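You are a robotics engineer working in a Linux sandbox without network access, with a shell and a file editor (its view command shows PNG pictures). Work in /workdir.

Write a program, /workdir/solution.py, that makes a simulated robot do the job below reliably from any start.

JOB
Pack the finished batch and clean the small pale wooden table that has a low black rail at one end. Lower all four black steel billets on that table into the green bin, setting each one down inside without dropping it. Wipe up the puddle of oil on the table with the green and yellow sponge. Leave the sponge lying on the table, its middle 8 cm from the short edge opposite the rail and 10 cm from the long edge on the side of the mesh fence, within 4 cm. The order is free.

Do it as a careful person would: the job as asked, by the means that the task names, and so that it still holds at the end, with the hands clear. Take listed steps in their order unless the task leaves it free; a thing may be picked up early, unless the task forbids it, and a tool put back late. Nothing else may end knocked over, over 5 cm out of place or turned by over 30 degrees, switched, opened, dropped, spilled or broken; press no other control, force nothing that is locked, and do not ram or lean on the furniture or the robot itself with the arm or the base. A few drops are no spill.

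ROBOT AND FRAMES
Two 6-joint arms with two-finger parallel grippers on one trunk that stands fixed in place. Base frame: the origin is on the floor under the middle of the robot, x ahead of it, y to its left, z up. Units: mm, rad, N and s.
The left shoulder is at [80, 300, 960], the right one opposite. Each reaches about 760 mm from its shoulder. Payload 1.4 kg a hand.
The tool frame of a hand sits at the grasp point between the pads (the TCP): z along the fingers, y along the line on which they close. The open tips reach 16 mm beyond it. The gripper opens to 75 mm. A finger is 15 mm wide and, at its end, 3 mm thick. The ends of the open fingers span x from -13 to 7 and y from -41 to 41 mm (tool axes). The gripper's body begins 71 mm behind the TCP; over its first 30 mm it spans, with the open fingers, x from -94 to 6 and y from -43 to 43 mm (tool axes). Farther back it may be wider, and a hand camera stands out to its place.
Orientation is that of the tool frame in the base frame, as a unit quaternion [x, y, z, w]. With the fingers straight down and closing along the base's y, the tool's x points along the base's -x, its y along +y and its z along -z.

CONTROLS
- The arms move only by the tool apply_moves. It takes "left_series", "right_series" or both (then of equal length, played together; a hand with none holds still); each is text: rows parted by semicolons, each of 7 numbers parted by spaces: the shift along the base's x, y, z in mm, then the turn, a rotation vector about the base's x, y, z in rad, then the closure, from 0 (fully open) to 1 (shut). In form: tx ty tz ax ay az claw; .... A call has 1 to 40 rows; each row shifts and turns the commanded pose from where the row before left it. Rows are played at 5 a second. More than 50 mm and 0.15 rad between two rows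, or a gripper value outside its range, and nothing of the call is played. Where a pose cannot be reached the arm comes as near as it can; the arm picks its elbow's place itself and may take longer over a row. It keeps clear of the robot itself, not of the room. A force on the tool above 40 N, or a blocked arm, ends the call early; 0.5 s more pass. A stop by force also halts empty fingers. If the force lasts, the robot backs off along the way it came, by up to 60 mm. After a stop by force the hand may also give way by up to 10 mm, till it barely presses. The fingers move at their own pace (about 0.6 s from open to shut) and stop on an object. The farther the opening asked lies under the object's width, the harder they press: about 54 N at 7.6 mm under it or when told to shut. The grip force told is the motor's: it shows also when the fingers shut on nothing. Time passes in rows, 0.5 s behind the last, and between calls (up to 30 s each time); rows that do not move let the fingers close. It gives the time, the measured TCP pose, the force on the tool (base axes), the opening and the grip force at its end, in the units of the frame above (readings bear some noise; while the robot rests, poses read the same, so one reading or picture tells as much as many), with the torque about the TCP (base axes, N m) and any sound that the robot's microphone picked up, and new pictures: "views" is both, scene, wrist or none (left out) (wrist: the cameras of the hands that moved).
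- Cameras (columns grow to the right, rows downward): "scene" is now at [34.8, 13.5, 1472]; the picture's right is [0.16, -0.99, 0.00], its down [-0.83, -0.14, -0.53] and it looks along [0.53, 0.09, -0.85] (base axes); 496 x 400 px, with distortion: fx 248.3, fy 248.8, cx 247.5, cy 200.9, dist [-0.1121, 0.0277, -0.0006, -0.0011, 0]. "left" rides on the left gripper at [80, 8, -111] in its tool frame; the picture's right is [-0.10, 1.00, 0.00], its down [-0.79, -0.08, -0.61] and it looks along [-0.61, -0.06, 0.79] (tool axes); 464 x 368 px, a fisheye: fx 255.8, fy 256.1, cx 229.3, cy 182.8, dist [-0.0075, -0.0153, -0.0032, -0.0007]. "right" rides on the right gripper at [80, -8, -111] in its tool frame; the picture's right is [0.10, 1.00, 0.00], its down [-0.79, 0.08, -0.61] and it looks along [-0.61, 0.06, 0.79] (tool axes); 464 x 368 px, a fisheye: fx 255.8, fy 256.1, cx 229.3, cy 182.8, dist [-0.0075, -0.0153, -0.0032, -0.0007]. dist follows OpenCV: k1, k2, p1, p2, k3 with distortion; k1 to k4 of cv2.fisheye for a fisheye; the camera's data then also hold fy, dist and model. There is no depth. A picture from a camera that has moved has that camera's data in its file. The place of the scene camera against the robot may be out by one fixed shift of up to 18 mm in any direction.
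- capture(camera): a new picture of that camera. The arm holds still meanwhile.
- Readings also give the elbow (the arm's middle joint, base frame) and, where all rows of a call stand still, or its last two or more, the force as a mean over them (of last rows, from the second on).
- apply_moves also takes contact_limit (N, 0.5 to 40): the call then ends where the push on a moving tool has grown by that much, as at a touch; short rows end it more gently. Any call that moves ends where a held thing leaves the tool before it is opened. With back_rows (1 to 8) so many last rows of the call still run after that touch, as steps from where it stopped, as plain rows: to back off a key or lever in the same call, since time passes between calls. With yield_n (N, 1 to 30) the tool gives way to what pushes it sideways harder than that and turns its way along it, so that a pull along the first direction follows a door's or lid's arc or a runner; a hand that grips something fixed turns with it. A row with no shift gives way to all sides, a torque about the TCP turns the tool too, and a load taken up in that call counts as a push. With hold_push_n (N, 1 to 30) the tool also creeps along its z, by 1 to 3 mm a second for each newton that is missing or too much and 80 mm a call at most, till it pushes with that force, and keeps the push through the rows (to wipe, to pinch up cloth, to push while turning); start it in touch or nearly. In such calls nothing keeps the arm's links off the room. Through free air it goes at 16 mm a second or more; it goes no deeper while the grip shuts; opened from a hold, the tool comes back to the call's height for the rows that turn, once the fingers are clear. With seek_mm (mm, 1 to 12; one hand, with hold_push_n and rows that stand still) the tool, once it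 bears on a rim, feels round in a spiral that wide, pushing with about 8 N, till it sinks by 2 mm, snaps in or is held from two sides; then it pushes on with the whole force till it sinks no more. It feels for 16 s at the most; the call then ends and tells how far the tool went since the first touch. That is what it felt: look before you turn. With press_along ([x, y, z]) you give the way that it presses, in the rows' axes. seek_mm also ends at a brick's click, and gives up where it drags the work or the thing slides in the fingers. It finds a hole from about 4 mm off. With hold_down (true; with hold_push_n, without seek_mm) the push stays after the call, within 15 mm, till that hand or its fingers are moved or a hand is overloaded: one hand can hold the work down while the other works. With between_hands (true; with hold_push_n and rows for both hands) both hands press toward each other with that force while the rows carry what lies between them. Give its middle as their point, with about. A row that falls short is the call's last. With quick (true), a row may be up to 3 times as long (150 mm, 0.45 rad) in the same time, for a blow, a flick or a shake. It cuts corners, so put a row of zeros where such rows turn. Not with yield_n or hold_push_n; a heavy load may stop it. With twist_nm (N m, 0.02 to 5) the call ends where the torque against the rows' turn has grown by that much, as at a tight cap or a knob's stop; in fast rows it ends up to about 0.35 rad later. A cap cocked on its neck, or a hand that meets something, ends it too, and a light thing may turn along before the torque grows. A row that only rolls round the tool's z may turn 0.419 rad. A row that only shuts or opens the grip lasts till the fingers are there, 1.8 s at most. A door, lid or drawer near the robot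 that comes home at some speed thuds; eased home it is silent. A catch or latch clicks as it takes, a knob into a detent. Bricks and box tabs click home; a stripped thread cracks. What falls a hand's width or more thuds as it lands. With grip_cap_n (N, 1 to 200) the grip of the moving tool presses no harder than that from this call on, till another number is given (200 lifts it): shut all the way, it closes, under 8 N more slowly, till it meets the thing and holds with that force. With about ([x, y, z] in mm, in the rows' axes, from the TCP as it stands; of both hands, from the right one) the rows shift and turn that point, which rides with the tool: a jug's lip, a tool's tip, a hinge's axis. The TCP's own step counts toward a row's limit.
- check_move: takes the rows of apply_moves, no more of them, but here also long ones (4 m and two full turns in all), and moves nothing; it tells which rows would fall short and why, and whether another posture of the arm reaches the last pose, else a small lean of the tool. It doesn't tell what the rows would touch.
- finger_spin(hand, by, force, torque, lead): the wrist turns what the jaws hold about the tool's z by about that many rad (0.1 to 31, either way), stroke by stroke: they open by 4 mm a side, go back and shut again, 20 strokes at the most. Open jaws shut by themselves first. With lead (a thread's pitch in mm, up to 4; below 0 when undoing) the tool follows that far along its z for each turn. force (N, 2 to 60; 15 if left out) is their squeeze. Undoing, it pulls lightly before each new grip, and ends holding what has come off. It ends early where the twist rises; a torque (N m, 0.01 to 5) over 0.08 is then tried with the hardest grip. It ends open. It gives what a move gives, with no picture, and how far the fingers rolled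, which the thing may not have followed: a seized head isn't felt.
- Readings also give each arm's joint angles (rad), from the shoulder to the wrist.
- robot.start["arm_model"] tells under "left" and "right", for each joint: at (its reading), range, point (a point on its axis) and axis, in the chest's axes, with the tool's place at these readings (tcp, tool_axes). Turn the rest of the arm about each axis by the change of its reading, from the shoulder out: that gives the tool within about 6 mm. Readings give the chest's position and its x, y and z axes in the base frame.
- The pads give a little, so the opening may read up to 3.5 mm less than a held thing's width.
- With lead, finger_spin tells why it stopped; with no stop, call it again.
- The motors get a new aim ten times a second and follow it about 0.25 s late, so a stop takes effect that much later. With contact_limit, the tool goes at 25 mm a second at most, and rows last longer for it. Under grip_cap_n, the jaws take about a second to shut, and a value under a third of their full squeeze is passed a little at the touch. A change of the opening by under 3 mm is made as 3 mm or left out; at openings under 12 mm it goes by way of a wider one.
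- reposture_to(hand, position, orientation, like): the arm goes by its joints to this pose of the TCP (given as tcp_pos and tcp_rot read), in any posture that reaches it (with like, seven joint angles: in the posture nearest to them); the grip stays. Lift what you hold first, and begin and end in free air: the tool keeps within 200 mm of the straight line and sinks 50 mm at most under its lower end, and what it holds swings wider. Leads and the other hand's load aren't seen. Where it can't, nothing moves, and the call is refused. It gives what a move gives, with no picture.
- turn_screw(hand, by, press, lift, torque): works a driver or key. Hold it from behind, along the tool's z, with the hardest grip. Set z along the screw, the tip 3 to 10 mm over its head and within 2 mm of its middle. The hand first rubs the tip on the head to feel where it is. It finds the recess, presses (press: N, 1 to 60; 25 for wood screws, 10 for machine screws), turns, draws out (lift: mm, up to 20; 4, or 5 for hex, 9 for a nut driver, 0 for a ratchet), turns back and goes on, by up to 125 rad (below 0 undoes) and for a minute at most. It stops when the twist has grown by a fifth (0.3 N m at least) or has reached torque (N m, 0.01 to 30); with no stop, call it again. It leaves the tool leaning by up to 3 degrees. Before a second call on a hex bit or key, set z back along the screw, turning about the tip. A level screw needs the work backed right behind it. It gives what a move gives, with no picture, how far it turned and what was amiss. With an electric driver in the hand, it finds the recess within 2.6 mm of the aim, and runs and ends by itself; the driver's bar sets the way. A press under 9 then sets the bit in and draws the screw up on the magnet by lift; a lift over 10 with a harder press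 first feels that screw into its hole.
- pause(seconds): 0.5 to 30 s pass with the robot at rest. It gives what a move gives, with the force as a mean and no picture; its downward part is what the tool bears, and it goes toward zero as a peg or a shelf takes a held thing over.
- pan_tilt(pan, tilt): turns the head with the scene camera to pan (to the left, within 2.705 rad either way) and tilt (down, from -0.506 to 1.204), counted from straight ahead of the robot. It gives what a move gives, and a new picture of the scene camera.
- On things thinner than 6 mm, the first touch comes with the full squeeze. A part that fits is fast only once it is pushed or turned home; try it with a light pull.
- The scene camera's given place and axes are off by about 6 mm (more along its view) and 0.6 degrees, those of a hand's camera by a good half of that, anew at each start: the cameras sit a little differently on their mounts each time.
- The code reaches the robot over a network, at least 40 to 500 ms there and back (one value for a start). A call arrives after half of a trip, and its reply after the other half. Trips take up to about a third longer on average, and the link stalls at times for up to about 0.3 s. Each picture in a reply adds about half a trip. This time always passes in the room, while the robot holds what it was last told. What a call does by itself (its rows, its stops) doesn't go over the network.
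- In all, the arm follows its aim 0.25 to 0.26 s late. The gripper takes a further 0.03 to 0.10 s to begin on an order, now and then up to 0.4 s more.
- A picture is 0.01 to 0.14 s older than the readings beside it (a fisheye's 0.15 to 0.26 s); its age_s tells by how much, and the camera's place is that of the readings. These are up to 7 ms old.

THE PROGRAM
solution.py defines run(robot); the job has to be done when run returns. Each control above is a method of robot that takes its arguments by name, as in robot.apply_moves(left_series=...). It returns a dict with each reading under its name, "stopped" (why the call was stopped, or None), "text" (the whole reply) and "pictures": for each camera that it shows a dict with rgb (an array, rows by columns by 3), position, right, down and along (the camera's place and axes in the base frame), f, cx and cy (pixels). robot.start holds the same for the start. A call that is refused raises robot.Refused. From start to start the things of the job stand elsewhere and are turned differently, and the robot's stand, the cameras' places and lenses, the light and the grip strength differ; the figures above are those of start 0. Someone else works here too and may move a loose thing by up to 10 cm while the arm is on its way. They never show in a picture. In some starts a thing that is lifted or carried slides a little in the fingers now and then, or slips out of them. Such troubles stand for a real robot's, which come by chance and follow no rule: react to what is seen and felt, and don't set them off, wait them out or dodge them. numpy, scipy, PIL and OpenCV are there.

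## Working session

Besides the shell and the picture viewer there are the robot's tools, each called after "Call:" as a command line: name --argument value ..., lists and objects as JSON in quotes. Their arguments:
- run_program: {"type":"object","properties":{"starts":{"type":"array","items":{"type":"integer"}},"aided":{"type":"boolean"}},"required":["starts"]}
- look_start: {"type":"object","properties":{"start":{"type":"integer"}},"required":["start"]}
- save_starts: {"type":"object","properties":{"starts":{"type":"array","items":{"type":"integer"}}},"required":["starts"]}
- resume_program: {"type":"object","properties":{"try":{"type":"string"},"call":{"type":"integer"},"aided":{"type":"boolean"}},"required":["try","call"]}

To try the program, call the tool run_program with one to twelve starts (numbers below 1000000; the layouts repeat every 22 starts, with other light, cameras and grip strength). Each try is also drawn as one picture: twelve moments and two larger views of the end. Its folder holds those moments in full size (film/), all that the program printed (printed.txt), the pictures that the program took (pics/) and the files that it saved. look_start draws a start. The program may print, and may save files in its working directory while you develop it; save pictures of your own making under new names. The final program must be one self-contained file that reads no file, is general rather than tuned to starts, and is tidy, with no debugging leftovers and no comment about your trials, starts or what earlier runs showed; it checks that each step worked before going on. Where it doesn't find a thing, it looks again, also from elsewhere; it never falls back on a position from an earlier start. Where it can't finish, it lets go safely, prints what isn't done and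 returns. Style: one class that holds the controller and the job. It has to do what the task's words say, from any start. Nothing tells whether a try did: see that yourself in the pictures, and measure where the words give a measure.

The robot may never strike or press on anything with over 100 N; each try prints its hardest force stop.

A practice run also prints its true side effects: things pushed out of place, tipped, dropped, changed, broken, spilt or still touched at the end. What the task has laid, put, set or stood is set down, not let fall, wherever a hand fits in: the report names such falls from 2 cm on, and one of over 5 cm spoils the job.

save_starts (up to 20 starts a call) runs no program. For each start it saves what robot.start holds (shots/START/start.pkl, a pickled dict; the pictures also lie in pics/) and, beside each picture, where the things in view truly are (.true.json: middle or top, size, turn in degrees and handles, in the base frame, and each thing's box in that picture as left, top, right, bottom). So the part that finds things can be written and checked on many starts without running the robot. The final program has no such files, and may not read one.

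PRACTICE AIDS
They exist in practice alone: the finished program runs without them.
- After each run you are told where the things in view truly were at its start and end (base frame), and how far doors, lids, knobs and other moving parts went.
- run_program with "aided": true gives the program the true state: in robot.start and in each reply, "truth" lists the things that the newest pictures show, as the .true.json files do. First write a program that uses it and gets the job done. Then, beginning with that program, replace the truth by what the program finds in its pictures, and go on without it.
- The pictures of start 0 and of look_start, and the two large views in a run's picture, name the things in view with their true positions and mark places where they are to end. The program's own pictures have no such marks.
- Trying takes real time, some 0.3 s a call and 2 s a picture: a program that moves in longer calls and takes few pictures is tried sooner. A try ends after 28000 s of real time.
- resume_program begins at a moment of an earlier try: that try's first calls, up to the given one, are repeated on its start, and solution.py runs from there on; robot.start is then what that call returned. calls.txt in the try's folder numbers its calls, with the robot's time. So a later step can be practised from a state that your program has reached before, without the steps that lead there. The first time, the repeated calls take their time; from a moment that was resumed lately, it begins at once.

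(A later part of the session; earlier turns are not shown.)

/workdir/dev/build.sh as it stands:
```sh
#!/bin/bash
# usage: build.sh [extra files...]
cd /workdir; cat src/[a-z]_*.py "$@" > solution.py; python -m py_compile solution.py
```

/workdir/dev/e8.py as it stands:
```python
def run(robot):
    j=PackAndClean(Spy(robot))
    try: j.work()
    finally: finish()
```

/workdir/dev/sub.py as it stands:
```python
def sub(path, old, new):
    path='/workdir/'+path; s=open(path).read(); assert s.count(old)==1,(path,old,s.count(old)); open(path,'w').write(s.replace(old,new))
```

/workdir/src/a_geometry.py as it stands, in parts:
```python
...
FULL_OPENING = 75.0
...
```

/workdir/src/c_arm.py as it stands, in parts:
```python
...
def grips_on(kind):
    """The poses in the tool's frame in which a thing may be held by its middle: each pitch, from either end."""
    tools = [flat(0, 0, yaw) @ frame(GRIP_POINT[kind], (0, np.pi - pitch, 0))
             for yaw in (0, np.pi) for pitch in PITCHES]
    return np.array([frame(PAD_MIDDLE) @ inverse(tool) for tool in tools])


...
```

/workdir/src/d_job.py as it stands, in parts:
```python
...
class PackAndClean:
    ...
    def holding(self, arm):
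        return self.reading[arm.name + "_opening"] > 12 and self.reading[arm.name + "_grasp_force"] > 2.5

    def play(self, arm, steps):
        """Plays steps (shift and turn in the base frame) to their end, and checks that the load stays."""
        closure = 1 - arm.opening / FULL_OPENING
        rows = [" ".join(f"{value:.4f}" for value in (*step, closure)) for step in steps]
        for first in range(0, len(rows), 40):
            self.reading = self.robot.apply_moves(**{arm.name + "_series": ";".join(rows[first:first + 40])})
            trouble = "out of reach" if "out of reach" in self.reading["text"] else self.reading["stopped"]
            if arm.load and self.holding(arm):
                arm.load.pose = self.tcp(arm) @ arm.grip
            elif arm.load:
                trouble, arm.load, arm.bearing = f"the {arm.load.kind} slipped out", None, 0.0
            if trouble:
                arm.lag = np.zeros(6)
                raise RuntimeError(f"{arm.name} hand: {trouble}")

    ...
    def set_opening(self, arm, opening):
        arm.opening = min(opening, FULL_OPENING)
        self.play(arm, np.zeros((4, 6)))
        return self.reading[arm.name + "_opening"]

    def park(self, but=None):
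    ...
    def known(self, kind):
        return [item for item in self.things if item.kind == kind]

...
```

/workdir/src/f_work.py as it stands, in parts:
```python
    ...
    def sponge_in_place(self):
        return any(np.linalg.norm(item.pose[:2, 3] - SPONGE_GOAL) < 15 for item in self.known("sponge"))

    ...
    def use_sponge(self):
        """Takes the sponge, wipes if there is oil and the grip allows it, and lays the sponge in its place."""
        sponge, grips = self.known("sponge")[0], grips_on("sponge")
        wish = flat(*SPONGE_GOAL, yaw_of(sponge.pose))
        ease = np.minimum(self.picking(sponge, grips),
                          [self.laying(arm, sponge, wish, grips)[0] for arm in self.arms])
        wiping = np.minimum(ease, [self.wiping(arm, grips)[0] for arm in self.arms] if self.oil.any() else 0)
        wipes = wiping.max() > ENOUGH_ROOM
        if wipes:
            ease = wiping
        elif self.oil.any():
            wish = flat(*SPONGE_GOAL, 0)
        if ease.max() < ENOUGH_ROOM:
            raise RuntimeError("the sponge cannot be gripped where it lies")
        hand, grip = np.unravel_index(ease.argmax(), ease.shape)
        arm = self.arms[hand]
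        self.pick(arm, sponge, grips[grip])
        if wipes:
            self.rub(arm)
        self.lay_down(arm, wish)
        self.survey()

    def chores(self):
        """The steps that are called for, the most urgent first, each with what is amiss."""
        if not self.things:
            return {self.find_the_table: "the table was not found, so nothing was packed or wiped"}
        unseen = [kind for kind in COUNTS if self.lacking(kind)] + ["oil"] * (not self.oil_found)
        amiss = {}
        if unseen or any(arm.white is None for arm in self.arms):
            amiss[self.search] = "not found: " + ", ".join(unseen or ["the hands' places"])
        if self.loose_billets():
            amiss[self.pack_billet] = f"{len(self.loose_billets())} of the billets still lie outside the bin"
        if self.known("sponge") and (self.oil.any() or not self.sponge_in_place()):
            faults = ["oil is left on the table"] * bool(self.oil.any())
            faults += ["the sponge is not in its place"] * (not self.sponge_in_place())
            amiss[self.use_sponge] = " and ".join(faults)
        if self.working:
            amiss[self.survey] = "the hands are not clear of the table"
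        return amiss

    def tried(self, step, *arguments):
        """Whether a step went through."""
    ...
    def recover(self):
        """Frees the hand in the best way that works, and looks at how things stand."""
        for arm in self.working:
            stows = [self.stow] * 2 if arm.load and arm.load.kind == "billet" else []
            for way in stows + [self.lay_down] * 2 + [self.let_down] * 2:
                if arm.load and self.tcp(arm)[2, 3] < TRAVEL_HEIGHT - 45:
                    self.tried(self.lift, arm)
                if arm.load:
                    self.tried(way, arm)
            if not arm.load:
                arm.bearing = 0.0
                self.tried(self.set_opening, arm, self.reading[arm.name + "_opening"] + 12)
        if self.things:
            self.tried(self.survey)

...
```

View /workdir/runs/016_start6/film.png

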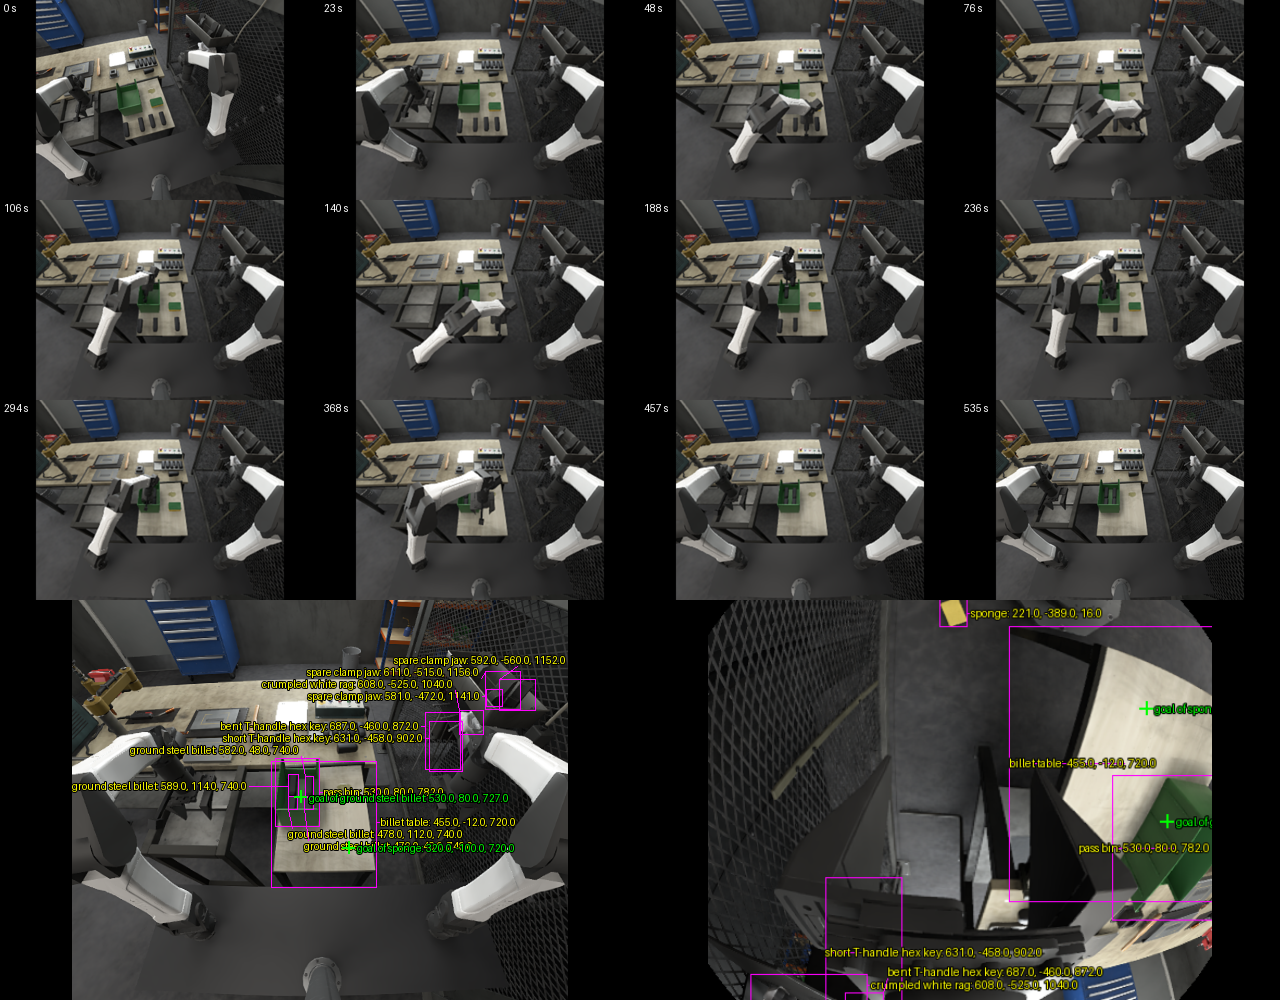

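```bash
cd /workdir && cat dev/sub.py && python - <<'E'
import sys; sys.path.insert(0,'dev')
from sub import sub
sub('src/d_job.py','''self.reading[arm.name + "_grasp_force"] > 2.5''','''self.reading[arm.name + "_grasp_force"] > 1.2''')
sub('src/d_job.py','''        arm.opening = min(opening, FULL_OPENING)
        self.play(arm, np.zeros((4, 6)))
        return self.reading[arm.name + "_opening"]
''','''        """Moves the fingers alone.  A soft thing that gives way ends the call early, which does no harm."""
        arm.opening = min(opening, FULL_OPENING)
        for _ in range(3):
            self.send(arm, np.zeros((4, 6)))
            if not self.reading["stopped"]:
                break
        return self.reading[arm.name + "_opening"]

    def loosen(self, arm):
        """Opens the fingers till they are clear of whatever is between them."""
        for _ in range(6):
            pressing = self.holding(arm)
            self.set_opening(arm, max(arm.opening, self.reading[arm.name + "_opening"]) + 12)
            if not pressing:
                break
''')
sub('src/d_job.py','''    def play(self, arm, steps):
        """Plays steps (shift and turn in the base frame) to their end, and checks that the load stays."""
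        closure = 1 - arm.opening / FULL_OPENING
        rows = [" ".join(f"{value:.4f}" for value in (*step, closure)) for step in steps]
        for first in range(0, len(rows), 40):
            self.reading = self.robot.apply_moves(**{arm.name + "_series": ";".join(rows[first:first + 40])})
''','''    def send(self, arm, steps):
        closure = 1 - arm.opening / FULL_OPENING
        rows = ";".join(" ".join(f"{value:.4f}" for value in (*step, closure)) for step in steps)
        self.reading = self.robot.apply_moves(**{arm.name + "_series": rows})

    def play(self, arm, steps):
        """Plays steps (shift and turn in the base frame) to their end, and checks that the load stays."""
        for first in range(0, len(steps), 40):
            self.send(arm, steps[first:first + 40])
''')
sub('src/f_work.py','''self.tried(self.set_opening, arm, self.reading[arm.name + "_opening"] + 12)''','''self.tried(self.loosen, arm)''')
sub('src/f_work.py','''        if self.known("sponge") and (self.oil.any() or not self.sponge_in_place()):
            faults = ["oil is left on the table"] * bool(self.oil.any())
            faults += ["the sponge is not in its place"] * (not self.sponge_in_place())
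            amiss[self.use_sponge] = " and ".join(faults)
''','''        faults = ["oil is left on the table"] * bool(self.oil.any())
        faults += ["the sponge is not in its place"] * (not self.sponge_in_place())
        if faults:
            amiss[self.use_sponge] = " and ".join(faults)
''')
sub('src/f_work.py','''        sponge, grips = self.known("sponge")[0], grips_on("sponge")
''','''        if not self.known("sponge"):
            raise RuntimeError("the sponge is not in sight")
        sponge, grips = self.known("sponge")[0], grips_on("sponge")
''')
E
dev/build.sh dev/hooks.py dev/e8.py
```

```text
def sub(path, old, new):
    path='/workdir/'+path; s=open(path).read(); assert s.count(old)==1,(path,old,s.count(old)); open(path,'w').write(s.replace(old,new))
```

Call:
run_program --starts '[6,7,8,9,10,11,12,13]' --aided true

```text
start 6: the program ran to its end; ended at 448 s after 197 calls; force stops 0; side effects: none; picture: runs/017_start6/film.png
truly, at the start (base frame, mm): ground steel billet middle [319.0, -117.0, 736.0], turned 90.0 degrees; pass bin middle [530.0, 80.0, 782.0], turned 90.0 degrees; ground steel billet middle [321.0, -41.0, 736.0], turned 90.0 degrees; ground steel billet middle [316.0, 36.0, 736.0], turned 90.0 degrees; ground steel billet middle [306.0, 143.0, 736.0], turned 90.0 degrees; sponge middle [460.0, -110.0, 736.0]; billet table top [455.0, -12.0, 720.0], turned 90.0 degrees; short T-handle hex key middle [631.0, -458.0, 902.0], turned 125.0 degrees; bent T-handle hex key middle [687.0, -460.0, 872.0], turned 110.0 degrees; crumpled white rag middle [608.0, -525.0, 1040.0], its own corners [[645.0, -573.0, 1012.0], [654.0, -511.0, 1016.0], [584.0, -498.0, 1012.0], [573.0, -541.0, 1018.0]], 43%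 lying open; spare clamp jaw middle [581.0, -472.0, 1141.0], turned 88.0 degrees; long T-handle hex key middle [759.0, -453.0, 827.0], turned 102.0 degrees; spare clamp jaw middle [611.0, -515.0, 1156.0], turned 98.0 degrees; spare clamp jaw middle [592.0, -560.0, 1152.0], turned 125.0 degrees
truly, at the end (base frame, mm): ground steel billet middle [583.0, 46.0, 740.0], turned 90.0 degrees; pass bin middle [530.0, 80.0, 782.0], turned 90.0 degrees; ground steel billet middle [582.0, 112.0, 740.0], turned 88.0 degrees; ground steel billet middle [476.0, 115.0, 740.0], turned 89.0 degrees; ground steel billet middle [478.0, 47.0, 740.0], turned 90.0 degrees; sponge middle [325.0, -87.0, 736.0]; billet table top [455.0, -12.0, 720.0], turned 90.0 degrees; short T-handle hex key middle [631.0, -458.0, 902.0], turned 125.0 degrees; spare clamp jaw middle [581.0, -472.0, 1141.0], turned 88.0 degrees; crumpled white rag middle [608.0, -525.0, 1040.0], its own corners [[645.0, -573.0, 1012.0], [654.0, -511.0, 1016.0], [584.0, -498.0, 1012.0], [573.0, -541.0, 1018.0]], 43% lying open; spare clamp jaw middle [611.0, -515.0, 1156.0], turned 98.0 degrees; bent T-handle hex key middle [687.0, -460.0, 872.0], turned 110.0 degrees; spare clamp jaw middle [592.0, -560.0, 1152.0], turned 125.0 degrees
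Setback: right hand: stopped in row 5 (right hand): the held thing left the tool; the commanded pose is now the measured one.

start 7: the program ran to its end; ended at 397 s after 189 calls; force stops 0; side effects: none; picture: runs/017_start7/film.png
truly, at the start (base frame, mm): ground steel billet middle [319.0, -117.0, 736.0], turned 90.0 degrees; pass bin middle [530.0, 80.0, 782.0], turned 90.0 degrees; ground steel billet middle [321.0, -41.0, 736.0], turned 90.0 degrees; ground steel billet middle [316.0, 36.0, 736.0], turned 90.0 degrees; ground steel billet middle [306.0, 143.0, 736.0], turned 90.0 degrees; sponge middle [460.0, -110.0, 736.0]; billet table top [455.0, -12.0, 720.0], turned 90.0 degrees
truly, at the end (base frame, mm): ground steel billet middle [480.0, 49.0, 740.0], turned 90.0 degrees; pass bin middle [530.0, 80.0, 782.0], turned 90.0 degrees; ground steel billet middle [588.0, 113.0, 740.0], turned 90.0 degrees; ground steel billet middle [591.0, 44.0, 740.0], turned -89.0 degrees; ground steel billet middle [475.0, 113.0, 740.0], turned 90.0 degrees; sponge middle [322.0, -82.0, 736.0]; billet table top [455.0, -12.0, 720.0], turned 90.0 degrees; short T-handle hex key middle [631.0, -458.0, 902.0], turned 125.0 degrees; crumpled white rag middle [608.0, -525.0, 1040.0], its own corners [[645.0, -573.0, 1012.0], [654.0, -511.0, 1016.0], [584.0, -498.0, 1012.0], [573.0, -541.0, 1018.0]], 43% lying open; spare clamp jaw middle [581.0, -472.0, 1141.0], turned 88.0 degrees; bent T-handle hex key middle [687.0, -460.0, 872.0], turned 110.0 degrees; spare clamp jaw middle [611.0, -515.0, 1156.0], turned 98.0 degrees; spare clamp jaw middle [592.0, -560.0, 1152.0], turned 125.0 degrees; long T-handle hex key middle [759.0,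 -453.0, 827.0], turned 102.0 degrees
Setback: the billet is no longer where it was.

start 8: the program ran to its end; ended at 317 s after 150 calls; force stops 0; side effects: none; picture: runs/017_start8/film.png
truly, at the start (base frame, mm): ground steel billet middle [319.0, -117.0, 736.0], turned 90.0 degrees; pass bin middle [530.0, 80.0, 782.0], turned 90.0 degrees; ground steel billet middle [321.0, -41.0, 736.0], turned 90.0 degrees; ground steel billet middle [316.0, 36.0, 736.0], turned 90.0 degrees; ground steel billet middle [306.0, 143.0, 736.0], turned 90.0 degrees; sponge middle [460.0, -110.0, 736.0]; billet table top [455.0, -12.0, 720.0], turned 90.0 degrees; short T-handle hex key middle [631.0, -458.0, 902.0], turned 125.0 degrees; bent T-handle hex key middle [687.0, -460.0, 872.0], turned 110.0 degrees; crumpled white rag middle [608.0, -525.0, 1040.0], its own corners [[645.0, -573.0, 1012.0], [654.0, -511.0, 1016.0], [584.0, -498.0, 1012.0], [573.0, -541.0, 1018.0]], 43% lying open; long T-handle hex key middle [759.0, -453.0, 827.0], turned 102.0 degrees
truly, at the end (base frame, mm): ground steel billet middle [583.0, 44.0, 740.0], turned 90.0 degrees; pass bin middle [530.0, 80.0, 782.0], turned 90.0 degrees; ground steel billet middle [581.0, 111.0, 740.0], turned 89.0 degrees; ground steel billet middle [474.0, 113.0, 740.0], turned 90.0 degrees; ground steel billet middle [479.0, 45.0, 740.0], turned 90.0 degrees; sponge middle [325.0, -83.0, 736.0]; billet table top [455.0, -12.0, 720.0], turned 90.0 degrees; short T-handle hex key middle [631.0, -458.0, 902.0], turned 125.0 degrees; crumpled white rag middle [608.0, -525.0, 1040.0], its own corners [[645.0, -573.0, 1012.0], [654.0, -511.0, 1016.0], [584.0, -498.0, 1012.0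], [573.0, -541.0, 1018.0]], 43% lying open; spare clamp jaw middle [581.0, -472.0, 1141.0], turned 88.0 degrees; bent T-handle hex key middle [687.0, -460.0, 872.0], turned 110.0 degrees; spare clamp jaw middle [611.0, -515.0, 1156.0], turned 98.0 degrees; spare clamp jaw middle [592.0, -560.0, 1152.0], turned 125.0 degrees
Setback: the billet is no longer where it was.

start 9: the program ran to its end; ended at 380 s after 174 calls; force stops 0; side effects: none; picture: runs/017_start9/film.png
truly, at the start (base frame, mm): ground steel billet middle [319.0, -117.0, 736.0], turned 90.0 degrees; pass bin middle [530.0, 80.0, 782.0], turned 90.0 degrees; ground steel billet middle [321.0, -41.0, 736.0], turned 90.0 degrees; ground steel billet middle [316.0, 36.0, 736.0], turned 90.0 degrees; ground steel billet middle [306.0, 143.0, 736.0], turned 90.0 degrees; sponge middle [460.0, -110.0, 736.0]; billet table top [455.0, -12.0, 720.0], turned 90.0 degrees; short T-handle hex key middle [631.0, -458.0, 902.0], turned 125.0 degrees; bent T-handle hex key middle [687.0, -460.0, 872.0], turned 110.0 degrees; crumpled white rag middle [608.0, -525.0, 1040.0], its own corners [[645.0, -573.0, 1012.0], [654.0, -511.0, 1016.0], [584.0, -498.0, 1012.0], [573.0, -541.0, 1018.0]], 43% lying open; spare clamp jaw middle [581.0, -472.0, 1141.0], turned 88.0 degrees; long T-handle hex key middle [759.0, -453.0, 827.0], turned 102.0 degrees; spare clamp jaw middle [611.0, -515.0, 1156.0], turned 98.0 degrees; spare clamp jaw middle [592.0, -560.0, 1152.0], turned 125.0 degrees
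truly, at the end (base frame, mm): ground steel billet middle [582.0, 43.0, 740.0], turned 90.0 degrees; pass bin middle [530.0, 80.0, 782.0], turned 90.0 degrees; ground steel billet middle [586.0, 113.0, 740.0], turned 90.0 degrees; ground steel billet middle [477.0, 45.0, 740.0], turned 90.0 degrees; ground steel billet middle [477.0, 114.0, 740.0], turned 90.0 degrees; sponge middle [324.0, -83.0, 736.0]; billet table top [455.0, -12.0, 720.0], turned 90.0 degrees; short T-handle hex key middle [631.0, -458.0, 902.0], turned 125.0 degrees; crumpled white rag middle [608.0, -525.0, 1040.0], its own corners [[645.0, -573.0, 1012.0], [654.0, -511.0, 1016.0], [584.0, -498.0, 1012.0], [573.0, -541.0, 1018.0]], 43% lying open; spare clamp jaw middle [581.0, -472.0, 1141.0], turned 88.0 degrees; bent T-handle hex key middle [687.0, -460.0, 872.0], turned 110.0 degrees; spare clamp jaw middle [611.0, -515.0, 1156.0], turned 98.0 degrees; spare clamp jaw middle [592.0, -560.0, 1152.0], turned 125.0 degrees

start 10: the program ran to its end; ended at 442 s after 189 calls; force stops 0; side effects: none; picture: runs/017_start10/film.png
truly, at the start (base frame, mm): ground steel billet middle [319.0, -117.0, 736.0], turned 90.0 degrees; pass bin middle [530.0, 80.0, 782.0], turned 90.0 degrees; ground steel billet middle [321.0, -41.0, 736.0], turned 90.0 degrees; ground steel billet middle [316.0, 36.0, 736.0], turned 90.0 degrees; ground steel billet middle [306.0, 143.0, 736.0], turned 90.0 degrees; sponge middle [460.0, -110.0, 736.0]; billet table top [455.0, -12.0, 720.0], turned 90.0 degrees; short T-handle hex key middle [631.0, -458.0, 902.0], turned 125.0 degrees; bent T-handle hex key middle [687.0, -460.0, 872.0], turned 110.0 degrees; crumpled white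 rag middle [608.0, -525.0, 1040.0], its own corners [[645.0, -573.0, 1012.0], [654.0, -511.0, 1016.0], [584.0, -498.0, 1012.0], [573.0, -541.0, 1018.0]], 43% lying open; long T-handle hex key middle [759.0, -453.0, 827.0], turned 102.0 degrees
truly, at the end (base frame, mm): ground steel billet middle [477.0, 114.0, 740.0], turned 90.0 degrees; pass bin middle [530.0, 80.0, 782.0], turned 90.0 degrees; ground steel billet middle [587.0, 112.0, 740.0], turned 90.0 degrees; ground steel billet middle [591.0, 46.0, 740.0], turned -90.0 degrees; ground steel billet middle [478.0, 47.0, 740.0], turned 90.0 degrees; sponge middle [321.0, -83.0, 736.0]; billet table top [455.0, -12.0, 720.0], turned 90.0 degrees; short T-handle hex key middle [631.0, -458.0, 902.0], turned 125.0 degrees; spare clamp jaw middle [581.0, -472.0, 1141.0], turned 88.0 degrees; crumpled white rag middle [608.0, -525.0, 1040.0], its own corners [[645.0, -573.0, 1012.0], [654.0, -511.0, 1016.0], [584.0, -498.0, 1012.0], [573.0, -541.0, 1018.0]], 43% lying open; spare clamp jaw middle [611.0, -515.0, 1156.0], turned 98.0 degrees; spare clamp jaw middle [592.0, -560.0, 1152.0], turned 125.0 degrees; bent T-handle hex key middle [687.0, -460.0, 872.0], turned 110.0 degrees
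Setback: the picture does not show what was expected.

start 11: the program ran to its end; ended at 371 s after 175 calls; force stops 0; side effects: none; picture: runs/017_start11/film.png
truly, at the start (base frame, mm): ground steel billet middle [319.0, -117.0, 736.0], turned 90.0 degrees; pass bin middle [530.0, 80.0, 782.0], turned 90.0 degrees; ground steel billet middle [321.0, -41.0, 736.0], turned 90.0 degrees; ground steel billet middle [316.0, 36.0, 736.0], turned 90.0 degrees; ground steel billet middle [306.0, 143.0, 736.0], turned 90.0 degrees; sponge middle [460.0, -110.0, 736.0]; billet table top [455.0, -12.0, 720.0], turned 90.0 degrees; short T-handle hex key middle [631.0, -458.0, 902.0], turned 125.0 degrees; bent T-handle hex key middle [687.0, -460.0, 872.0], turned 110.0 degrees; crumpled white rag middle [608.0, -525.0, 1040.0], its own corners [[645.0, -573.0, 1012.0], [654.0, -511.0, 1016.0], [584.0, -498.0, 1012.0], [573.0, -541.0, 1018.0]], 43% lying open; long T-handle hex key middle [759.0, -453.0, 827.0], turned 102.0 degrees
truly, at the end (base frame, mm): ground steel billet middle [584.0, 52.0, 740.0], turned 91.0 degrees; pass bin middle [530.0, 80.0, 782.0], turned 90.0 degrees; ground steel billet middle [591.0, 113.0, 740.0], turned -91.0 degrees; ground steel billet middle [476.0, 47.0, 740.0], turned 90.0 degrees; ground steel billet middle [475.0, 113.0, 740.0], turned 89.0 degrees; sponge middle [322.0, -84.0, 736.0]; billet table top [455.0, -12.0, 720.0], turned 90.0 degrees; short T-handle hex key middle [631.0, -458.0, 902.0], turned 125.0 degrees; crumpled white rag middle [608.0, -525.0, 1040.0], its own corners [[645.0, -573.0, 1012.0], [654.0, -511.0, 1016.0], [584.0, -498.0, 1012.0], [573.0, -541.0, 1018.0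]], 43% lying open; spare clamp jaw middle [581.0, -472.0, 1141.0], turned 88.0 degrees; bent T-handle hex key middle [687.0, -460.0, 872.0], turned 110.0 degrees; spare clamp jaw middle [611.0, -515.0, 1156.0], turned 98.0 degrees; spare clamp jaw middle [592.0, -560.0, 1152.0], turned 125.0 degrees
Setback: the billet has slid in the fingers.
Setback: the billet has slid in the fingers.

start 12: the program ran to its end; ended at 322 s after 137 calls; force stops 0; side effects: none; picture: runs/017_start12/film.png
truly, at the start (base frame, mm): ground steel billet middle [319.0, -117.0, 736.0], turned 90.0 degrees; pass bin middle [530.0, 80.0, 782.0], turned 90.0 degrees; ground steel billet middle [321.0, -41.0, 736.0], turned 90.0 degrees; ground steel billet middle [316.0, 36.0, 736.0], turned 90.0 degrees; ground steel billet middle [306.0, 143.0, 736.0], turned 90.0 degrees; sponge middle [460.0, -110.0, 736.0]; billet table top [455.0, -12.0, 720.0], turned 90.0 degrees; short T-handle hex key middle [631.0, -458.0, 902.0], turned 125.0 degrees; bent T-handle hex key middle [687.0, -460.0, 872.0], turned 110.0 degrees; crumpled white rag middle [608.0, -525.0, 1040.0], its own corners [[645.0, -573.0, 1012.0], [654.0, -511.0, 1016.0], [584.0, -498.0, 1012.0], [573.0, -541.0, 1018.0]], 43% lying open; long T-handle hex key middle [759.0, -453.0, 827.0], turned 102.0 degrees
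truly, at the end (base frame, mm): ground steel billet middle [583.0, 49.0, 740.0], turned 90.0 degrees; pass bin middle [530.0, 80.0, 782.0], turned 90.0 degrees; ground steel billet middle [585.0, 109.0, 740.0], turned 89.0 degrees; ground steel billet middle [475.0, 115.0, 740.0], turned 89.0 degrees; ground steel billet middle [481.0, 46.0, 740.0], turned 90.0 degrees; sponge middle [323.0, -84.0, 736.0]; billet table top [455.0, -12.0, 720.0], turned 90.0 degrees; short T-handle hex key middle [631.0, -458.0, 902.0], turned 125.0 degrees; crumpled white rag middle [608.0, -525.0, 1040.0], its own corners [[645.0, -573.0, 1012.0], [654.0, -511.0, 1016.0], [584.0, -498.0, 1012.0], [573.0, -541.0, 1018.0]], 43% lying open; spare clamp jaw middle [581.0, -472.0, 1141.0], turned 88.0 degrees; bent T-handle hex key middle [687.0, -460.0, 872.0], turned 110.0 degrees; spare clamp jaw middle [611.0, -515.0, 1156.0], turned 98.0 degrees; spare clamp jaw middle [592.0, -560.0, 1152.0], turned 125.0 degrees

start 13: the program ran to its end; ended at 363 s after 185 calls; force stops 0; side effects: none; picture: runs/017_start13/film.png
truly, at the start (base frame, mm): ground steel billet middle [319.0, -117.0, 736.0], turned 90.0 degrees; pass bin middle [530.0, 80.0, 782.0], turned 90.0 degrees; ground steel billet middle [321.0, -41.0, 736.0], turned 90.0 degrees; ground steel billet middle [316.0, 36.0, 736.0], turned 90.0 degrees; ground steel billet middle [306.0, 143.0, 736.0], turned 90.0 degrees; sponge middle [460.0, -110.0, 736.0]; billet table top [455.0, -12.0, 720.0], turned 90.0 degrees; short T-handle hex key middle [631.0, -458.0, 902.0], turned 125.0 degrees; bent T-handle hex key middle [687.0, -460.0, 872.0], turned 110.0 degrees; crumpled white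 rag middle [608.0, -525.0, 1040.0], its own corners [[645.0, -573.0, 1012.0], [654.0, -511.0, 1016.0], [584.0, -498.0, 1012.0], [573.0, -541.0, 1018.0]], 43% lying open; spare clamp jaw middle [581.0, -472.0, 1141.0], turned 88.0 degrees; long T-handle hex key middle [759.0, -453.0, 827.0], turned 102.0 degrees; spare clamp jaw middle [611.0, -515.0, 1156.0], turned 98.0 degrees; spare clamp jaw middle [592.0, -560.0, 1152.0], turned 125.0 degrees
truly, at the end (base frame, mm): ground steel billet middle [584.0, 45.0, 740.0], turned 90.0 degrees; pass bin middle [530.0, 80.0, 782.0], turned 90.0 degrees; ground steel billet middle [584.0, 115.0, 740.0], turned 90.0 degrees; ground steel billet middle [476.0, 114.0, 740.0], turned 90.0 degrees; ground steel billet middle [475.0, 48.0, 740.0], turned 90.0 degrees; sponge middle [322.0, -84.0, 736.0]; billet table top [455.0, -12.0, 720.0], turned 90.0 degrees; short T-handle hex key middle [631.0, -458.0, 902.0], turned 125.0 degrees; crumpled white rag middle [608.0, -525.0, 1040.0], its own corners [[645.0, -573.0, 1012.0], [654.0, -511.0, 1016.0], [584.0, -498.0, 1012.0], [573.0, -541.0, 1018.0]], 43% lying open; spare clamp jaw middle [581.0, -472.0, 1141.0], turned 88.0 degrees; bent T-handle hex key middle [687.0, -460.0, 872.0], turned 110.0 degrees; spare clamp jaw middle [611.0, -515.0, 1156.0], turned 98.0 degrees; spare clamp jaw middle [592.0, -560.0, 1152.0], turned 125.0 degrees; long T-handle hex key middle [759.0, -453.0, 827.0], turned 102.0 degrees
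Setback: the billet is no longer where it was.
```

```bash
cd /workdir && for s in 6 7 8 9 10 11 12 13; do echo "== $s"; grep -n "!!\|^SURVEY" runs/017_start$s/notes.txt | cut -c1-170; done; sed -n '/use_sponge/,$p' runs/017_start6/notes.txt | cut -c1-220
```

```text
== 6
175:   !! call 132 stopped: stopped in row 5 (right hand): the held thing left the tool; the commanded pose is now the measured one
177:  !! pick raised: RuntimeError('right hand: stopped in row 5 (right hand): the held thing left the tool; the commanded pose is now the measured one')
178:  !! use_sponge raised: RuntimeError('right hand: stopped in row 5 (right hand): the held thing left the tool; the commanded pose is now the measured one')
198:SURVEY 146 oil 618 tab66/98 bin90/91 bil12/99 bil12/99 bil5/99 bil5/99 spo24/96 
236:SURVEY 175 oil 0 tab64/99 bin94/88 bil12/99 bil12/99 bil5/99 bil5/99 spo26/98 
267:SURVEY 197 oil 0 tab64/99 bin88/90 bil12/99 bil12/99 bil5/99 bil5/99 spo26/98 
== 7
79:  !! pick raised: RuntimeError('the billet is no longer where it was')
80:  !! pack_billet raised: RuntimeError('the billet is no longer where it was')
83:SURVEY 63 oil 483 tab65/99 bin106/87 spo30/97 bil20/99 bil12/99 bil20/99 bil16/99 
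253:SURVEY 189 oil 0 tab76/99 bin109/87 bil14/99 bil14/99 bil6/99 bil6/99 spo33/94 
== 8
119:  !! pick raised: RuntimeError('the billet is no longer where it was')
120:  !! pack_billet raised: RuntimeError('the billet is no longer where it was')
123:SURVEY 93 oil 465 tab69/99 bin100/86 spo29/95 bil19/99 bil15/99 bil13/99 bil5/99 
200:SURVEY 150 oil 0 tab71/97 bin103/86 bil13/97 bil13/99 bil6/99 bil5/99 spo31/97 
== 9
233:SURVEY 174 oil 0 tab63/99 bin93/87 bil12/99 bil12/99 bil5/99 bil5/99 spo28/94 
== 10
117:  !! set_down raised: RuntimeError('the picture does not show what was expected')
118:  !! stow raised: RuntimeError('the picture does not show what was expected')
119:  !! pack_billet raised: RuntimeError('the picture does not show what was expected')
146:SURVEY 110 oil 504 tab73/99 bin115/87 spo34/99 bil14/99 bil23/99 bil18/99 bil18/99 
254:SURVEY 189 oil 0 tab81/99 bin119/88 bil16/99 bil16/99 bil6/99 bil6/97 spo37/99 
== 11
97:  !! set_down raised: RuntimeError('the billet has slid in the fingers')
98:  !! stow raised: RuntimeError('the billet has slid in the fingers')
99:  !! pack_billet raised: RuntimeError('the billet has slid in the fingers')
112:  !! set_down raised: RuntimeError('the billet has slid in the fingers')
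113:  !! stow raised: RuntimeError('the billet has slid in the fingers')
137:SURVEY 100 oil 522 tab72/99 bin114/88 spo33/98 bil13/99 bil22/99 bil17/99 bil17/99 
242:SURVEY 175 oil 0 tab79/99 bin119/86 bil15/98 bil15/99 bil6/99 bil6/99 spo36/99 
== 12
184:SURVEY 137 oil 0 tab75/99 bin103/94 bil14/99 bil14/99 bil6/99 bil6/99 spo34/99 
== 13
171:  !! pick raised: RuntimeError('the billet is no longer where it was')
172:  !! pack_billet raised: RuntimeError('the billet is no longer where it was')
175:SURVEY 126 oil 474 tab65/99 bin93/88 spo27/99 bil17/99 bil14/99 bil12/99 bil4/99 
226:   !! call 163 stopped: stopped in row 2 (right hand): the held thing left the tool; the commanded pose is now the measured one
254:SURVEY 185 oil 0 tab64/99 bin95/89 bil12/99 bil12/99 bil5/99 bil5/99 spo29/99 
>> use_sponge
>> pick
122 go l [ 85.6 534.8 220.1] [ 0.   0.  -0.2] off [-0.1  0.4  4.2] [ 0.1 -0.1  0.3] F [ 3.9 -0.8  0.2] op 44.8 el 1.79 t 260.7
123 go r [ 70. 174. 205.] [ 5.7  0.  -0. ] off [-2.6  1.5  1.6] [ 0.3  0.  -0.2] F [-0.2  0.   1.4] op 75.0 el 1.44 t 265.7
124 look r [ 68.5 173.4 207.5] [ 5.8  0.1 -0.5] d [ 1.1 -2.1  0.9] [-0.2 -0.1 -0.3] sd [1.  1.2 0.6] tab143/99 bin104/80 spo57/98 bil6/99 bil5/99 bil1/99 0.2s
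125 go r [215.7  69.8 124.5] [36.   0.  89.8] off [-0.1 -1.2 -1.1] [-0.2 -0.6 -0.4] F [ 1.2 -0.4  2.4] op 75.0 el 1.70 t 272.7
126 look r [216.5  71.5 123.9] [35.7 -0.3 89.1] d [0.9 2.8 0.5] [-0.1  0.3 -0.2] sd [1.1 0.8 0.6] tab89/80 bin170/95 spo57/99 0.2s
127 go r [216.   68.8  59.5] [36.   0.  89.6] off [-0.9 -0.6 -1.8] [ 0.   0.5 -0. ] F [-0.4 -0.4  1.8] op 75.0 el 1.77 t 276.5
128 look r [215.5  71.3  57.5] [36.   0.4 89.6] d [ 0.5  3.1 -0.2] [ 0.  -0.1  0. ] sd [0.9 0.4 0.4] tab73/84 bin93/99 spo83/98 0.2s
129 go r [215.6  70.2  24.5] [36.   0.  89.3] off [-0.8 -0.4 -1. ] [ 0.1  0.3 -0.1] F [0.1 0.4 1.5] op 75.0 el 1.80 t 279.2
130 look r [215.4  70.5  23. ] [36.1  0.1 89.6] d [ 0.6  0.7 -0.5] [-0.  -0.2  0.4] sd [0.8 0.2 0.3] tab99/82 bin29/99 spo51/94 0.1s
   !! call 132 stopped: stopped in row 5 (right hand): the held thing left the tool; the commanded pose is now the measured one
132 go r [215.3  71.1  67.3] [36.3  0.1 89.7] off [ -1.6  -0.2 -25.6] [-0.   0.4 -0.1] F [-0.5  0.3 -0.1] op 38.2 el 1.79 t 283.9
  !! pick raised: RuntimeError('right hand: stopped in row 5 (right hand): the held thing left the tool; the commanded pose is now the measured one')
  !! use_sponge raised: RuntimeError('right hand: stopped in row 5 (right hand): the held thing left the tool; the commanded pose is now the measured one')
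>> recover
133 go r [213.7  70.9  86.8] [36.3  0.5 89.7] off [-0.2 -0.4 -1. ] [-0.1  0.   0.1] F [ 0.9  0.5 -2. ] op 38.2 el 1.75 t 286.6
134 look r [212.8  69.7  84.3] [36.2  0.9 89.7] d [-0.6 -0.8 -1.5] [-0.   0.4 -0.1] sd [1.2 0.6 0.6] tab71/82 bin67/97 0.2s
      load [212.5  75.6  62. ] [ 0.9  0.2 89.7] pad [-0.2  0.  17.9] true-model [ 0.2 -0.1 -2.2] tilt None
>> lay_down
SET table [212.5  75.6   0. ] [0. 0. 0.]
135 go r [206.5  75.6  67.3] [36.3  0.  -0. ] off [-1.9 -0.   0.5] [-0.4  0.3  0.2] F [-0.4 -0.2  2. ] op 38.2 el 2.08 t 293.5
136 look r [204.2  73.4  69. ] [36.  -0.8  0.3] d [-0.5 -2.2  1.2] [-0.4  0.   0.1] sd [1.3 1.6 1.1] tab29/99 bin53/99 0.2s
      load [210.1  73.1  46.7] [-0.8  0.3  0.3] pad [-0.2  0.  17.9] true-model [ 2.9 -0.8 -2.9] tilt None
137 go r [206.5  75.6  65. ] [36.3  0.  -0. ] off [-1.5 -3.1 -2.1] [-0.4  0.4 -0.2] F [-1.2 -1.7  2. ] op 38.2 el 2.08 t 296.0
138 go r [206.5  75.6  30.3] [36.3  0.  -0. ] off [1.9 1.8 1.4] [ 0.2 -0.4 -0.1] F [0.6 0.5 1.7] op 38.2 el 2.09 t 298.2
139 go r [206.5  75.6  19.3] [36.3  0.  -0. ] off [3.1 1.2 4.9] [ 0.5 -0.9 -0. ] F [-3.8 -1.7  4.3] op 38.3 el 2.10 t 300.2
140 go r [209.6  76.8  24.2] [37.2  0.5 -0. ] off [ 0.   0.4 -0.8] [-0.1 -0.   0.2] F [-2.4 -0.4  4.6] op 38.3 el 2.10 t 302.3
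LETGO inbin [ -75.  -189.4   23.4] [37.3  0.4  0.3] tip 91.3 fbase 69.5 body 70.9 motor 83.0 wrist 68.5 stalk 100.0 cam 95.1 | bin [285.  266.4] -0.1
142 go r [210.1  76.6  69.5] [37.4  0.4  0.1] off [-2.9 -0.4 -7.7] [-0.   0.8  0.1] F [-0.3  0.3 -2.7] op 75.0 el 2.09 t 307.1
143 look r [206.   76.9  60.7] [36.5  0.2  0.3] d [-1.3  0.6 -1.1] [-0.2  0.1  0.1] sd [1.  0.7 0.4] tab63/60 bin53/98 spo97/98 0.2s
  truth let(339,231,20|0,0) bin(286,265,62|0,0) let(338,297,20|-2,0) let(232,300,20|-1,0) let(234,232,20|0,0) nge(219,77,16|None,None) 
  model bin(285,266,0|0) bil(340,296,4|-1) bil(341,229,4|0) bil(234,231,4|0) bil(234,299,4|0) spo(216,77,0|0)
145 go r [  82.7 -185.1  220.1] [ 0.   0.  -0.2] off [-0.2  1.1  1.4] [ 0.2  0.2 -0. ] F [-3.   0.9 -1.5] op 75.0 el 1.84 t 314.2
SURVEY 146 oil 618 tab66/98 bin90/91 bil12/99 bil12/99 bil5/99 bil5/99 spo24/96 
  truth let(339,231,20|0,0) bin(286,265,62|0,0) let(338,297,20|-2,0) let(232,300,20|-1,0) let(234,232,20|0,0) nge(219,77,16|None,None) 
  model bin(285,265,0|0) bil(340,297,4|-1) bil(341,230,4|0) bil(234,231,4|0) bil(234,299,4|0) spo(216,77,0|0)
>> use_sponge
>> pick
147 go r [ 70. 174. 205.] [ 5.7  0.  -0. ] off [-0.6  0.5  2.3] [ 0.1 -0.1 -0.2] F [ 0.3 -1.1  1.6] op 75.0 el 1.44 t 324.3
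148 look r [ 69.9 175.  208.4] [ 5.8  0.3 -0.6] d [0.5 0.5 1. ] [ 0.2 -0.1 -0.4] sd [1.1 1.3 0.6] tab143/99 bin105/75 bil7/99 bil6/99 bil1/99 spo58/99 0.5s
149 go r [212.5  78.  124.1] [40.   0.  -0.1] off [-0.3  0.  -0.6] [-0.  -0.2 -0. ] F [0.2 0.1 2.1] op 75.0 el 2.05 t 328.9
150 look r [212.4  78.  124.7] [39.7 -0.   0.2] d [ 0.2 -0.   1.2] [-0.   0.4  0.4] sd [0.8 0.8 0.6] tab67/75 bin91/82 spo55/98 1.3s
151 go r [212.1  77.9  59.1] [40.   0.  -0.1] off [-0.7 -0.2 -0.9] [-0.2  0.2  0.1] F [-0.7 -0.9  2.1] op 75.0 el 2.12 t 333.9
152 look r [211.9  76.8  56.9] [39.9 -0.5 -0.1] d [ 0.5 -0.9 -1.3] [-0.2 -0.1 -0.1] sd [0.7 0.5 0.4] tab64/56 bin46/98 spo96/98 0.1s
153 go r [212.   77.7  24.1] [40.   0.  -0.1] off [-0.2  0.1  0. ] [ 0.2  0.  -0.1] F [0.2 0.7 2.9] op 75.0 el 2.14 t 336.9
154 look r [212.3  78.1  24.3] [40.   0.2 -0.3] d [0.6 0.3 0.2] [-0.1  0.  -0.1] sd [0.8 0.6 0.3] tab62/53 bin31/99 spo67/97 0.7s
156 go r [213.8  78.8  70.2] [40.4  0.3 -0.4] off [-0.1 -0.6 -2. ] [-0.4  0.6 -0.1] F [ 0.2  1.  -3.2] op 36.5 el 2.11 t 342.6
157 look r [212.9  78.1  66.6] [39.7 -0.2 -0.4] d [-0.8 -0.1 -1.6] [-0.1  0.1  0. ] sd [1.  0.8 0.6] tab31/98 bin51/97 0.2s
      load [216.1  78.   41.3] [-0.2  0.7 -0.4] pad [ 2.6  0.  21.2] true-model [ 2.7 -0.4 -1.6] tilt None
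>> rub
158 go r [389.4  46.4  70.2] [40.4  0.  50. ] off [ 1.3 -0.7  2.8] [-0.  -0.2 -0.3] F [-7. -1.  0.] op 36.5 el 1.18 t 346.7
159 look r [386.9  46.5  73.5] [40.6  0.1 50.6] d [-3.9  0.8  0.5] [0.2 0.2 0.8] sd [2.3 0.7 2.1] tab51/77 bin44/99 0.3s
      load [389.1  49.3  48.3] [ 0.1 -0.2 50.6] pad [ 2.6  0.  21.2] true-model [ 3.9 -0.6  0.4] tilt None
160 go r [389.4  46.4  30.2] [40.4  0.  50. ] off [-2.6  0.7 -0. ] [0.1 0.7 0.4] F [-6.  -1.2  1.3] op 36.5 el 1.18 t 350.0
164 go r [392.   49.5  95.2] [40.4  0.  50. ] off [-27.6  -9.8 -41.6] [-2.   7.7 -0.6] F [ 1.4  0.2 -1.6] op 36.5 el 1.13 t 378.3
165 look r [363.6  39.9  53.8] [33.7  4.2 48.8] d [-0.8  0.3  0.2] [-0.4 -0.1 -0.4] sd [2.3 0.4 1.7] tab69/88 bin44/99 0.1s
      load [362.6  41.5  28.4] [ 4.3  6.8 49.3] pad [ 2.6  0.  21.2] true-model [ 4.4 -0.6 -0.5] tilt None
>> lay_down
SET table [115. 100.   0.] [ 0.   0.  -0.1]
166 go r [111.5 100.   70.2] [40.4  0.  -0.1] off [-3.1 -2.7 -0.1] [-0.4  1.  -0.2] F [ 3.1  0.9 -2.1] op 36.5 el 2.37 t 383.8
167 look r [113.8 100.3  71.2] [39.7  0.  -1. ] d [5.4 3.  1.1] [ 0.4 -0.2 -0.8] sd [1.7 1.6 1.3] tab46/99 bin98/94 0.1s
      load [117.  100.2  46. ] [ 0.   0.8 -1. ] pad [ 2.6  0.  21.2] true-model [ 3.8 -0.6 -2.2] tilt None
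168 go r [111.5 100.   33.2] [40.4  0.  -0.1] off [-1.1 -2.3  0.7] [-0.3  0.5 -0.5] F [0.6 0.3 2.1] op 36.5 el 2.41 t 386.7
169 go r [111.5 100.   22.2] [40.4  0.  -0.1] off [ 0.7 -0.7  2.6] [-0.2 -0.5  0.3] F [-1.3  0.1  5.5] op 36.6 el 2.42 t 388.7
170 go r [112.2  99.3  24.8] [41.  -0.2  0.2] off [-0.2 -0.1 -0.4] [-0.1 -0.2 -0. ] F [-1.2 -1.5  5.5] op 36.7 el 2.43 t 390.7
LETGO inbin [-174.2 -169.6   24.4] [41.2 -0.3  0.6] tip 71.9 fbase 49.0 body 49.7 motor 70.4 wrist 100.0 stalk 100.0 cam 100.0 | bin [287.2 267.7] -0.3
172 go r [109.8  96.7  65.9] [40.6 -1.   0.3] off [3.  3.7 1.2] [ 0.7 -0.5 -0. ] F [ 0.4 -0.1 -2.4] op 74.6 el 2.40 t 395.1
173 look r [112.6 100.   66.4] [41.3 -0.3  0.5] d [-0.1 -0.4 -0.7] [-0.  -0.2  0.2] sd [1.2 0.6 0.4] tab73/69 bin128/91 spo97/97 0.2s
  truth let(339,231,20|0,0) bin(286,265,62|0,0) let(338,297,20|-2,0) let(232,300,20|-1,0) let(234,232,20|0,0) nge(118,97,16|None,None) 
  model bin(286,266,0|0) bil(340,297,4|-1) bil(341,230,4|0) bil(234,231,4|0) bil(234,299,4|0) spo(117,98,0|0)
174 go r [  82.7 -185.1  220.1] [ 0.   0.  -0.2] off [1.3 1.6 0.7] [ 0.4  0.  -0.3] F [-2.7  1.1 -1.5] op 74.6 el 1.84 t 400.1
SURVEY 175 oil 0 tab64/99 bin94/88 bil12/99 bil12/99 bil5/99 bil5/99 spo26/98 
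  truth let(339,231,20|0,0) bin(286,265,62|0,0) let(338,297,20|-2,0) let(232,300,20|-1,0) let(234,232,20|0,0) nge(118,97,16|None,None) 
  model bin(286,265,0|0) bil(340,298,4|-1) bil(341,231,4|0) bil(234,232,4|0) bil(233,300,4|0) spo(117,98,0|0)
>> use_sponge
>> pick
176 go l [ 70. 174. 205.] [ 5.7  0.  -0. ] off [ 0.4 -0.8 -0.9] [ 0.1  0.7 -0.2] F [ 0.5 -0.5  1.6] op 74.8 el 1.32 t 408.4
177 look l [ 69.  174.5 202.9] [ 5.1  0.2 -0. ] d [-1.4  1.3 -1.1] [ 0.2 -0.   0.2] sd [1.1 1.6 0.6] tab137/99 bin110/84 bil9/95 spo84/97 0.1s
178 go l [115.5  98.9 126.4] [12.   0.   0.6] off [ 0.3  1.2 -5.7] [0.6 0.1 0.4] F [ 2.  -2.9  0.7] op 74.8 el 1.02 t 411.9
179 look l [114.8 101.9 118.8] [11.6  0.7  0.7] d [-0.9  1.8 -2. ] [ 0.1  0.3 -0.3] sd [0.9 1.  0.6] tab61/98 bin93/92 spo95/95 0.2s
180 go l [115.5  98.7 114.8] [12.   0.   0.5] off [-0.2  1.1  2.1] [ 0.4  0.1 -0. ] F [0.  1.7 1.3] op 74.8 el 1.02 t 414.4
181 go l [115.5  98.7  61.4] [12.   0.   0.5] off [ 0.1 -1.8  0.2] [-0.2 -0.1  0. ] F [-1.2  1.1  1.7] op 74.8 el 1.13 t 417.2
182 look l [116.5  97.9  62.5] [12.2 -0.3  0.6] d [0.9 1.1 0.8] [-0.1 -0.1  0.1] sd [0.8 0.7 0.6] tab51/99 bin62/92 spo100/98 0.1s
183 go l [115.2  98.8  26.4] [12.   0.   0.4] off [-0.9  0.5 -0.8] [-0.3 -0.2  0. ] F [-1.   1.1  2. ] op 74.8 el 1.18 t 419.9
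184 look l [115.   99.5  25.1] [12.3 -0.3  0.6] d [ 0.7  0.3 -0.5] [-0.1 -0.2  0.2] sd [0.8 0.7 0.5] tab39/99 bin35/93 spo67/95 0.1s
186 go l [115.4  99.1  70.3] [12.3 -0.3  0.6] off [-1.8  1.8 -7.3] [ 0.5  0.5 -0.1] F [ 0.5 -0.5 -1.8] op 38.2 el 1.14 t 425.1
187 look l [113.6 101.3  62. ] [11.6  0.3  0.4] d [ 0.1  0.4 -1. ] [ 0.1  0.2 -0. ] sd [1.1 1.  0.7] tab60/99 bin70/89 0.1s
      load [116.3 101.5  36.6] [0.3 0.7 0.4] pad [ 0.4  0.  18.9] true-model [-0.5 -0.8 -1.8] tilt None
>> lay_down
SET table [ 80. 100.   0.] [0.  0.  0.5]
188 go l [ 77.  100.   70.3] [12.3  0.   0.5] off [-0.1  1.2  0.5] [ 0.1 -0.  -0.1] F [ 3.3 -4.5 -0.6] op 38.2 el 1.31 t 428.7
189 look l [ 76.4 100.   71.6] [12.3 -0.1  0.4] d [-0.5 -1.2  0.8] [-0.2  0.1 -0.1] sd [0.5 1.1 0.7] tab124/96 bin87/98 0.1s
      load [ 79.4 100.   46.3] [-0.1  0.   0.4] pad [ 0.4  0.  18.9] true-model [ 0.6 -1.4 -1.5] tilt None
190 go l [ 77.  100.   33.3] [12.3  0.   0.5] off [ 1.1 -0.5  4. ] [-0.4 -0.3  0.4] F [0.4 0.3 1.3] op 38.2 el 1.35 t 431.9
191 go l [ 77.  100.   22.3] [12.3  0.   0.5] off [-0.5 -1.1  3.7] [-0.2 -0.2 -0. ] F [-3.2  4.1  3.8] op 38.3 el 1.35 t 433.9
192 go l [76.5 98.9 26. ] [12.6 -0.2  0.5] off [ 0.2 -0.1 -0.9] [ 0.  -0.  -0.2] F [-2.1  2.9  2.9] op 38.3 el 1.35 t 435.9
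LETGO inbin [-211.5 -168.7   25.1] [12.6 -0.2  0.2] tip 75.9 fbase 48.7 body 49.3 motor 60.7 wrist 78.6 stalk 100.0 cam 100.0 | bin [287.8 267.8] 0.1
194 go l [77.7 98.9 71.5] [12.6 -0.3  0.5] off [-2.1  3.4 -9.3] [ 1.   0.6 -0.3] F [ 0.5  0.3 -2.7] op 75.0 el 1.31 t 441.0
195 look l [ 75.1 102.6  61.9] [12.1  0.7  0.1] d [-0.4  0.4 -0.2] [ 0.  -0.  -0.1] sd [0.4 0.7 0.5] tab116/99 bin74/97 spo100/94 0.2s
  truth let(339,231,20|0,0) bin(286,265,62|0,0) let(338,297,20|-2,0) let(232,300,20|-1,0) let(234,232,20|0,0) nge(81,98,16|None,None) 
  model bin(287,268,0|0) bil(340,298,4|-1) bil(341,231,4|0) bil(234,231,4|0) bil(233,300,4|0) spo(81,99,0|0)
196 go l [ 85.6 534.8 220.1] [ 0.   0.  -0.2] off [ 0.1 -2.4  2.6] [-0.3 -0.3  0.1] F [-3.7 -2.4 -1.1] op 75.0 el 1.78 t 447.4
SURVEY 197 oil 0 tab64/99 bin88/90 bil12/99 bil12/99 bil5/99 bil5/99 spo26/98 
  truth let(339,231,20|0,0) bin(286,265,62|0,0) let(338,297,20|-2,0) let(232,300,20|-1,0) let(234,232,20|0,0) nge(81,98,16|None,None) 
  model bin(287,267,0|0) bil(339,298,4|-1) bil(341,231,4|0) bil(234,232,4|0) bil(233,300,4|0) spo(81,99,0|0)
```

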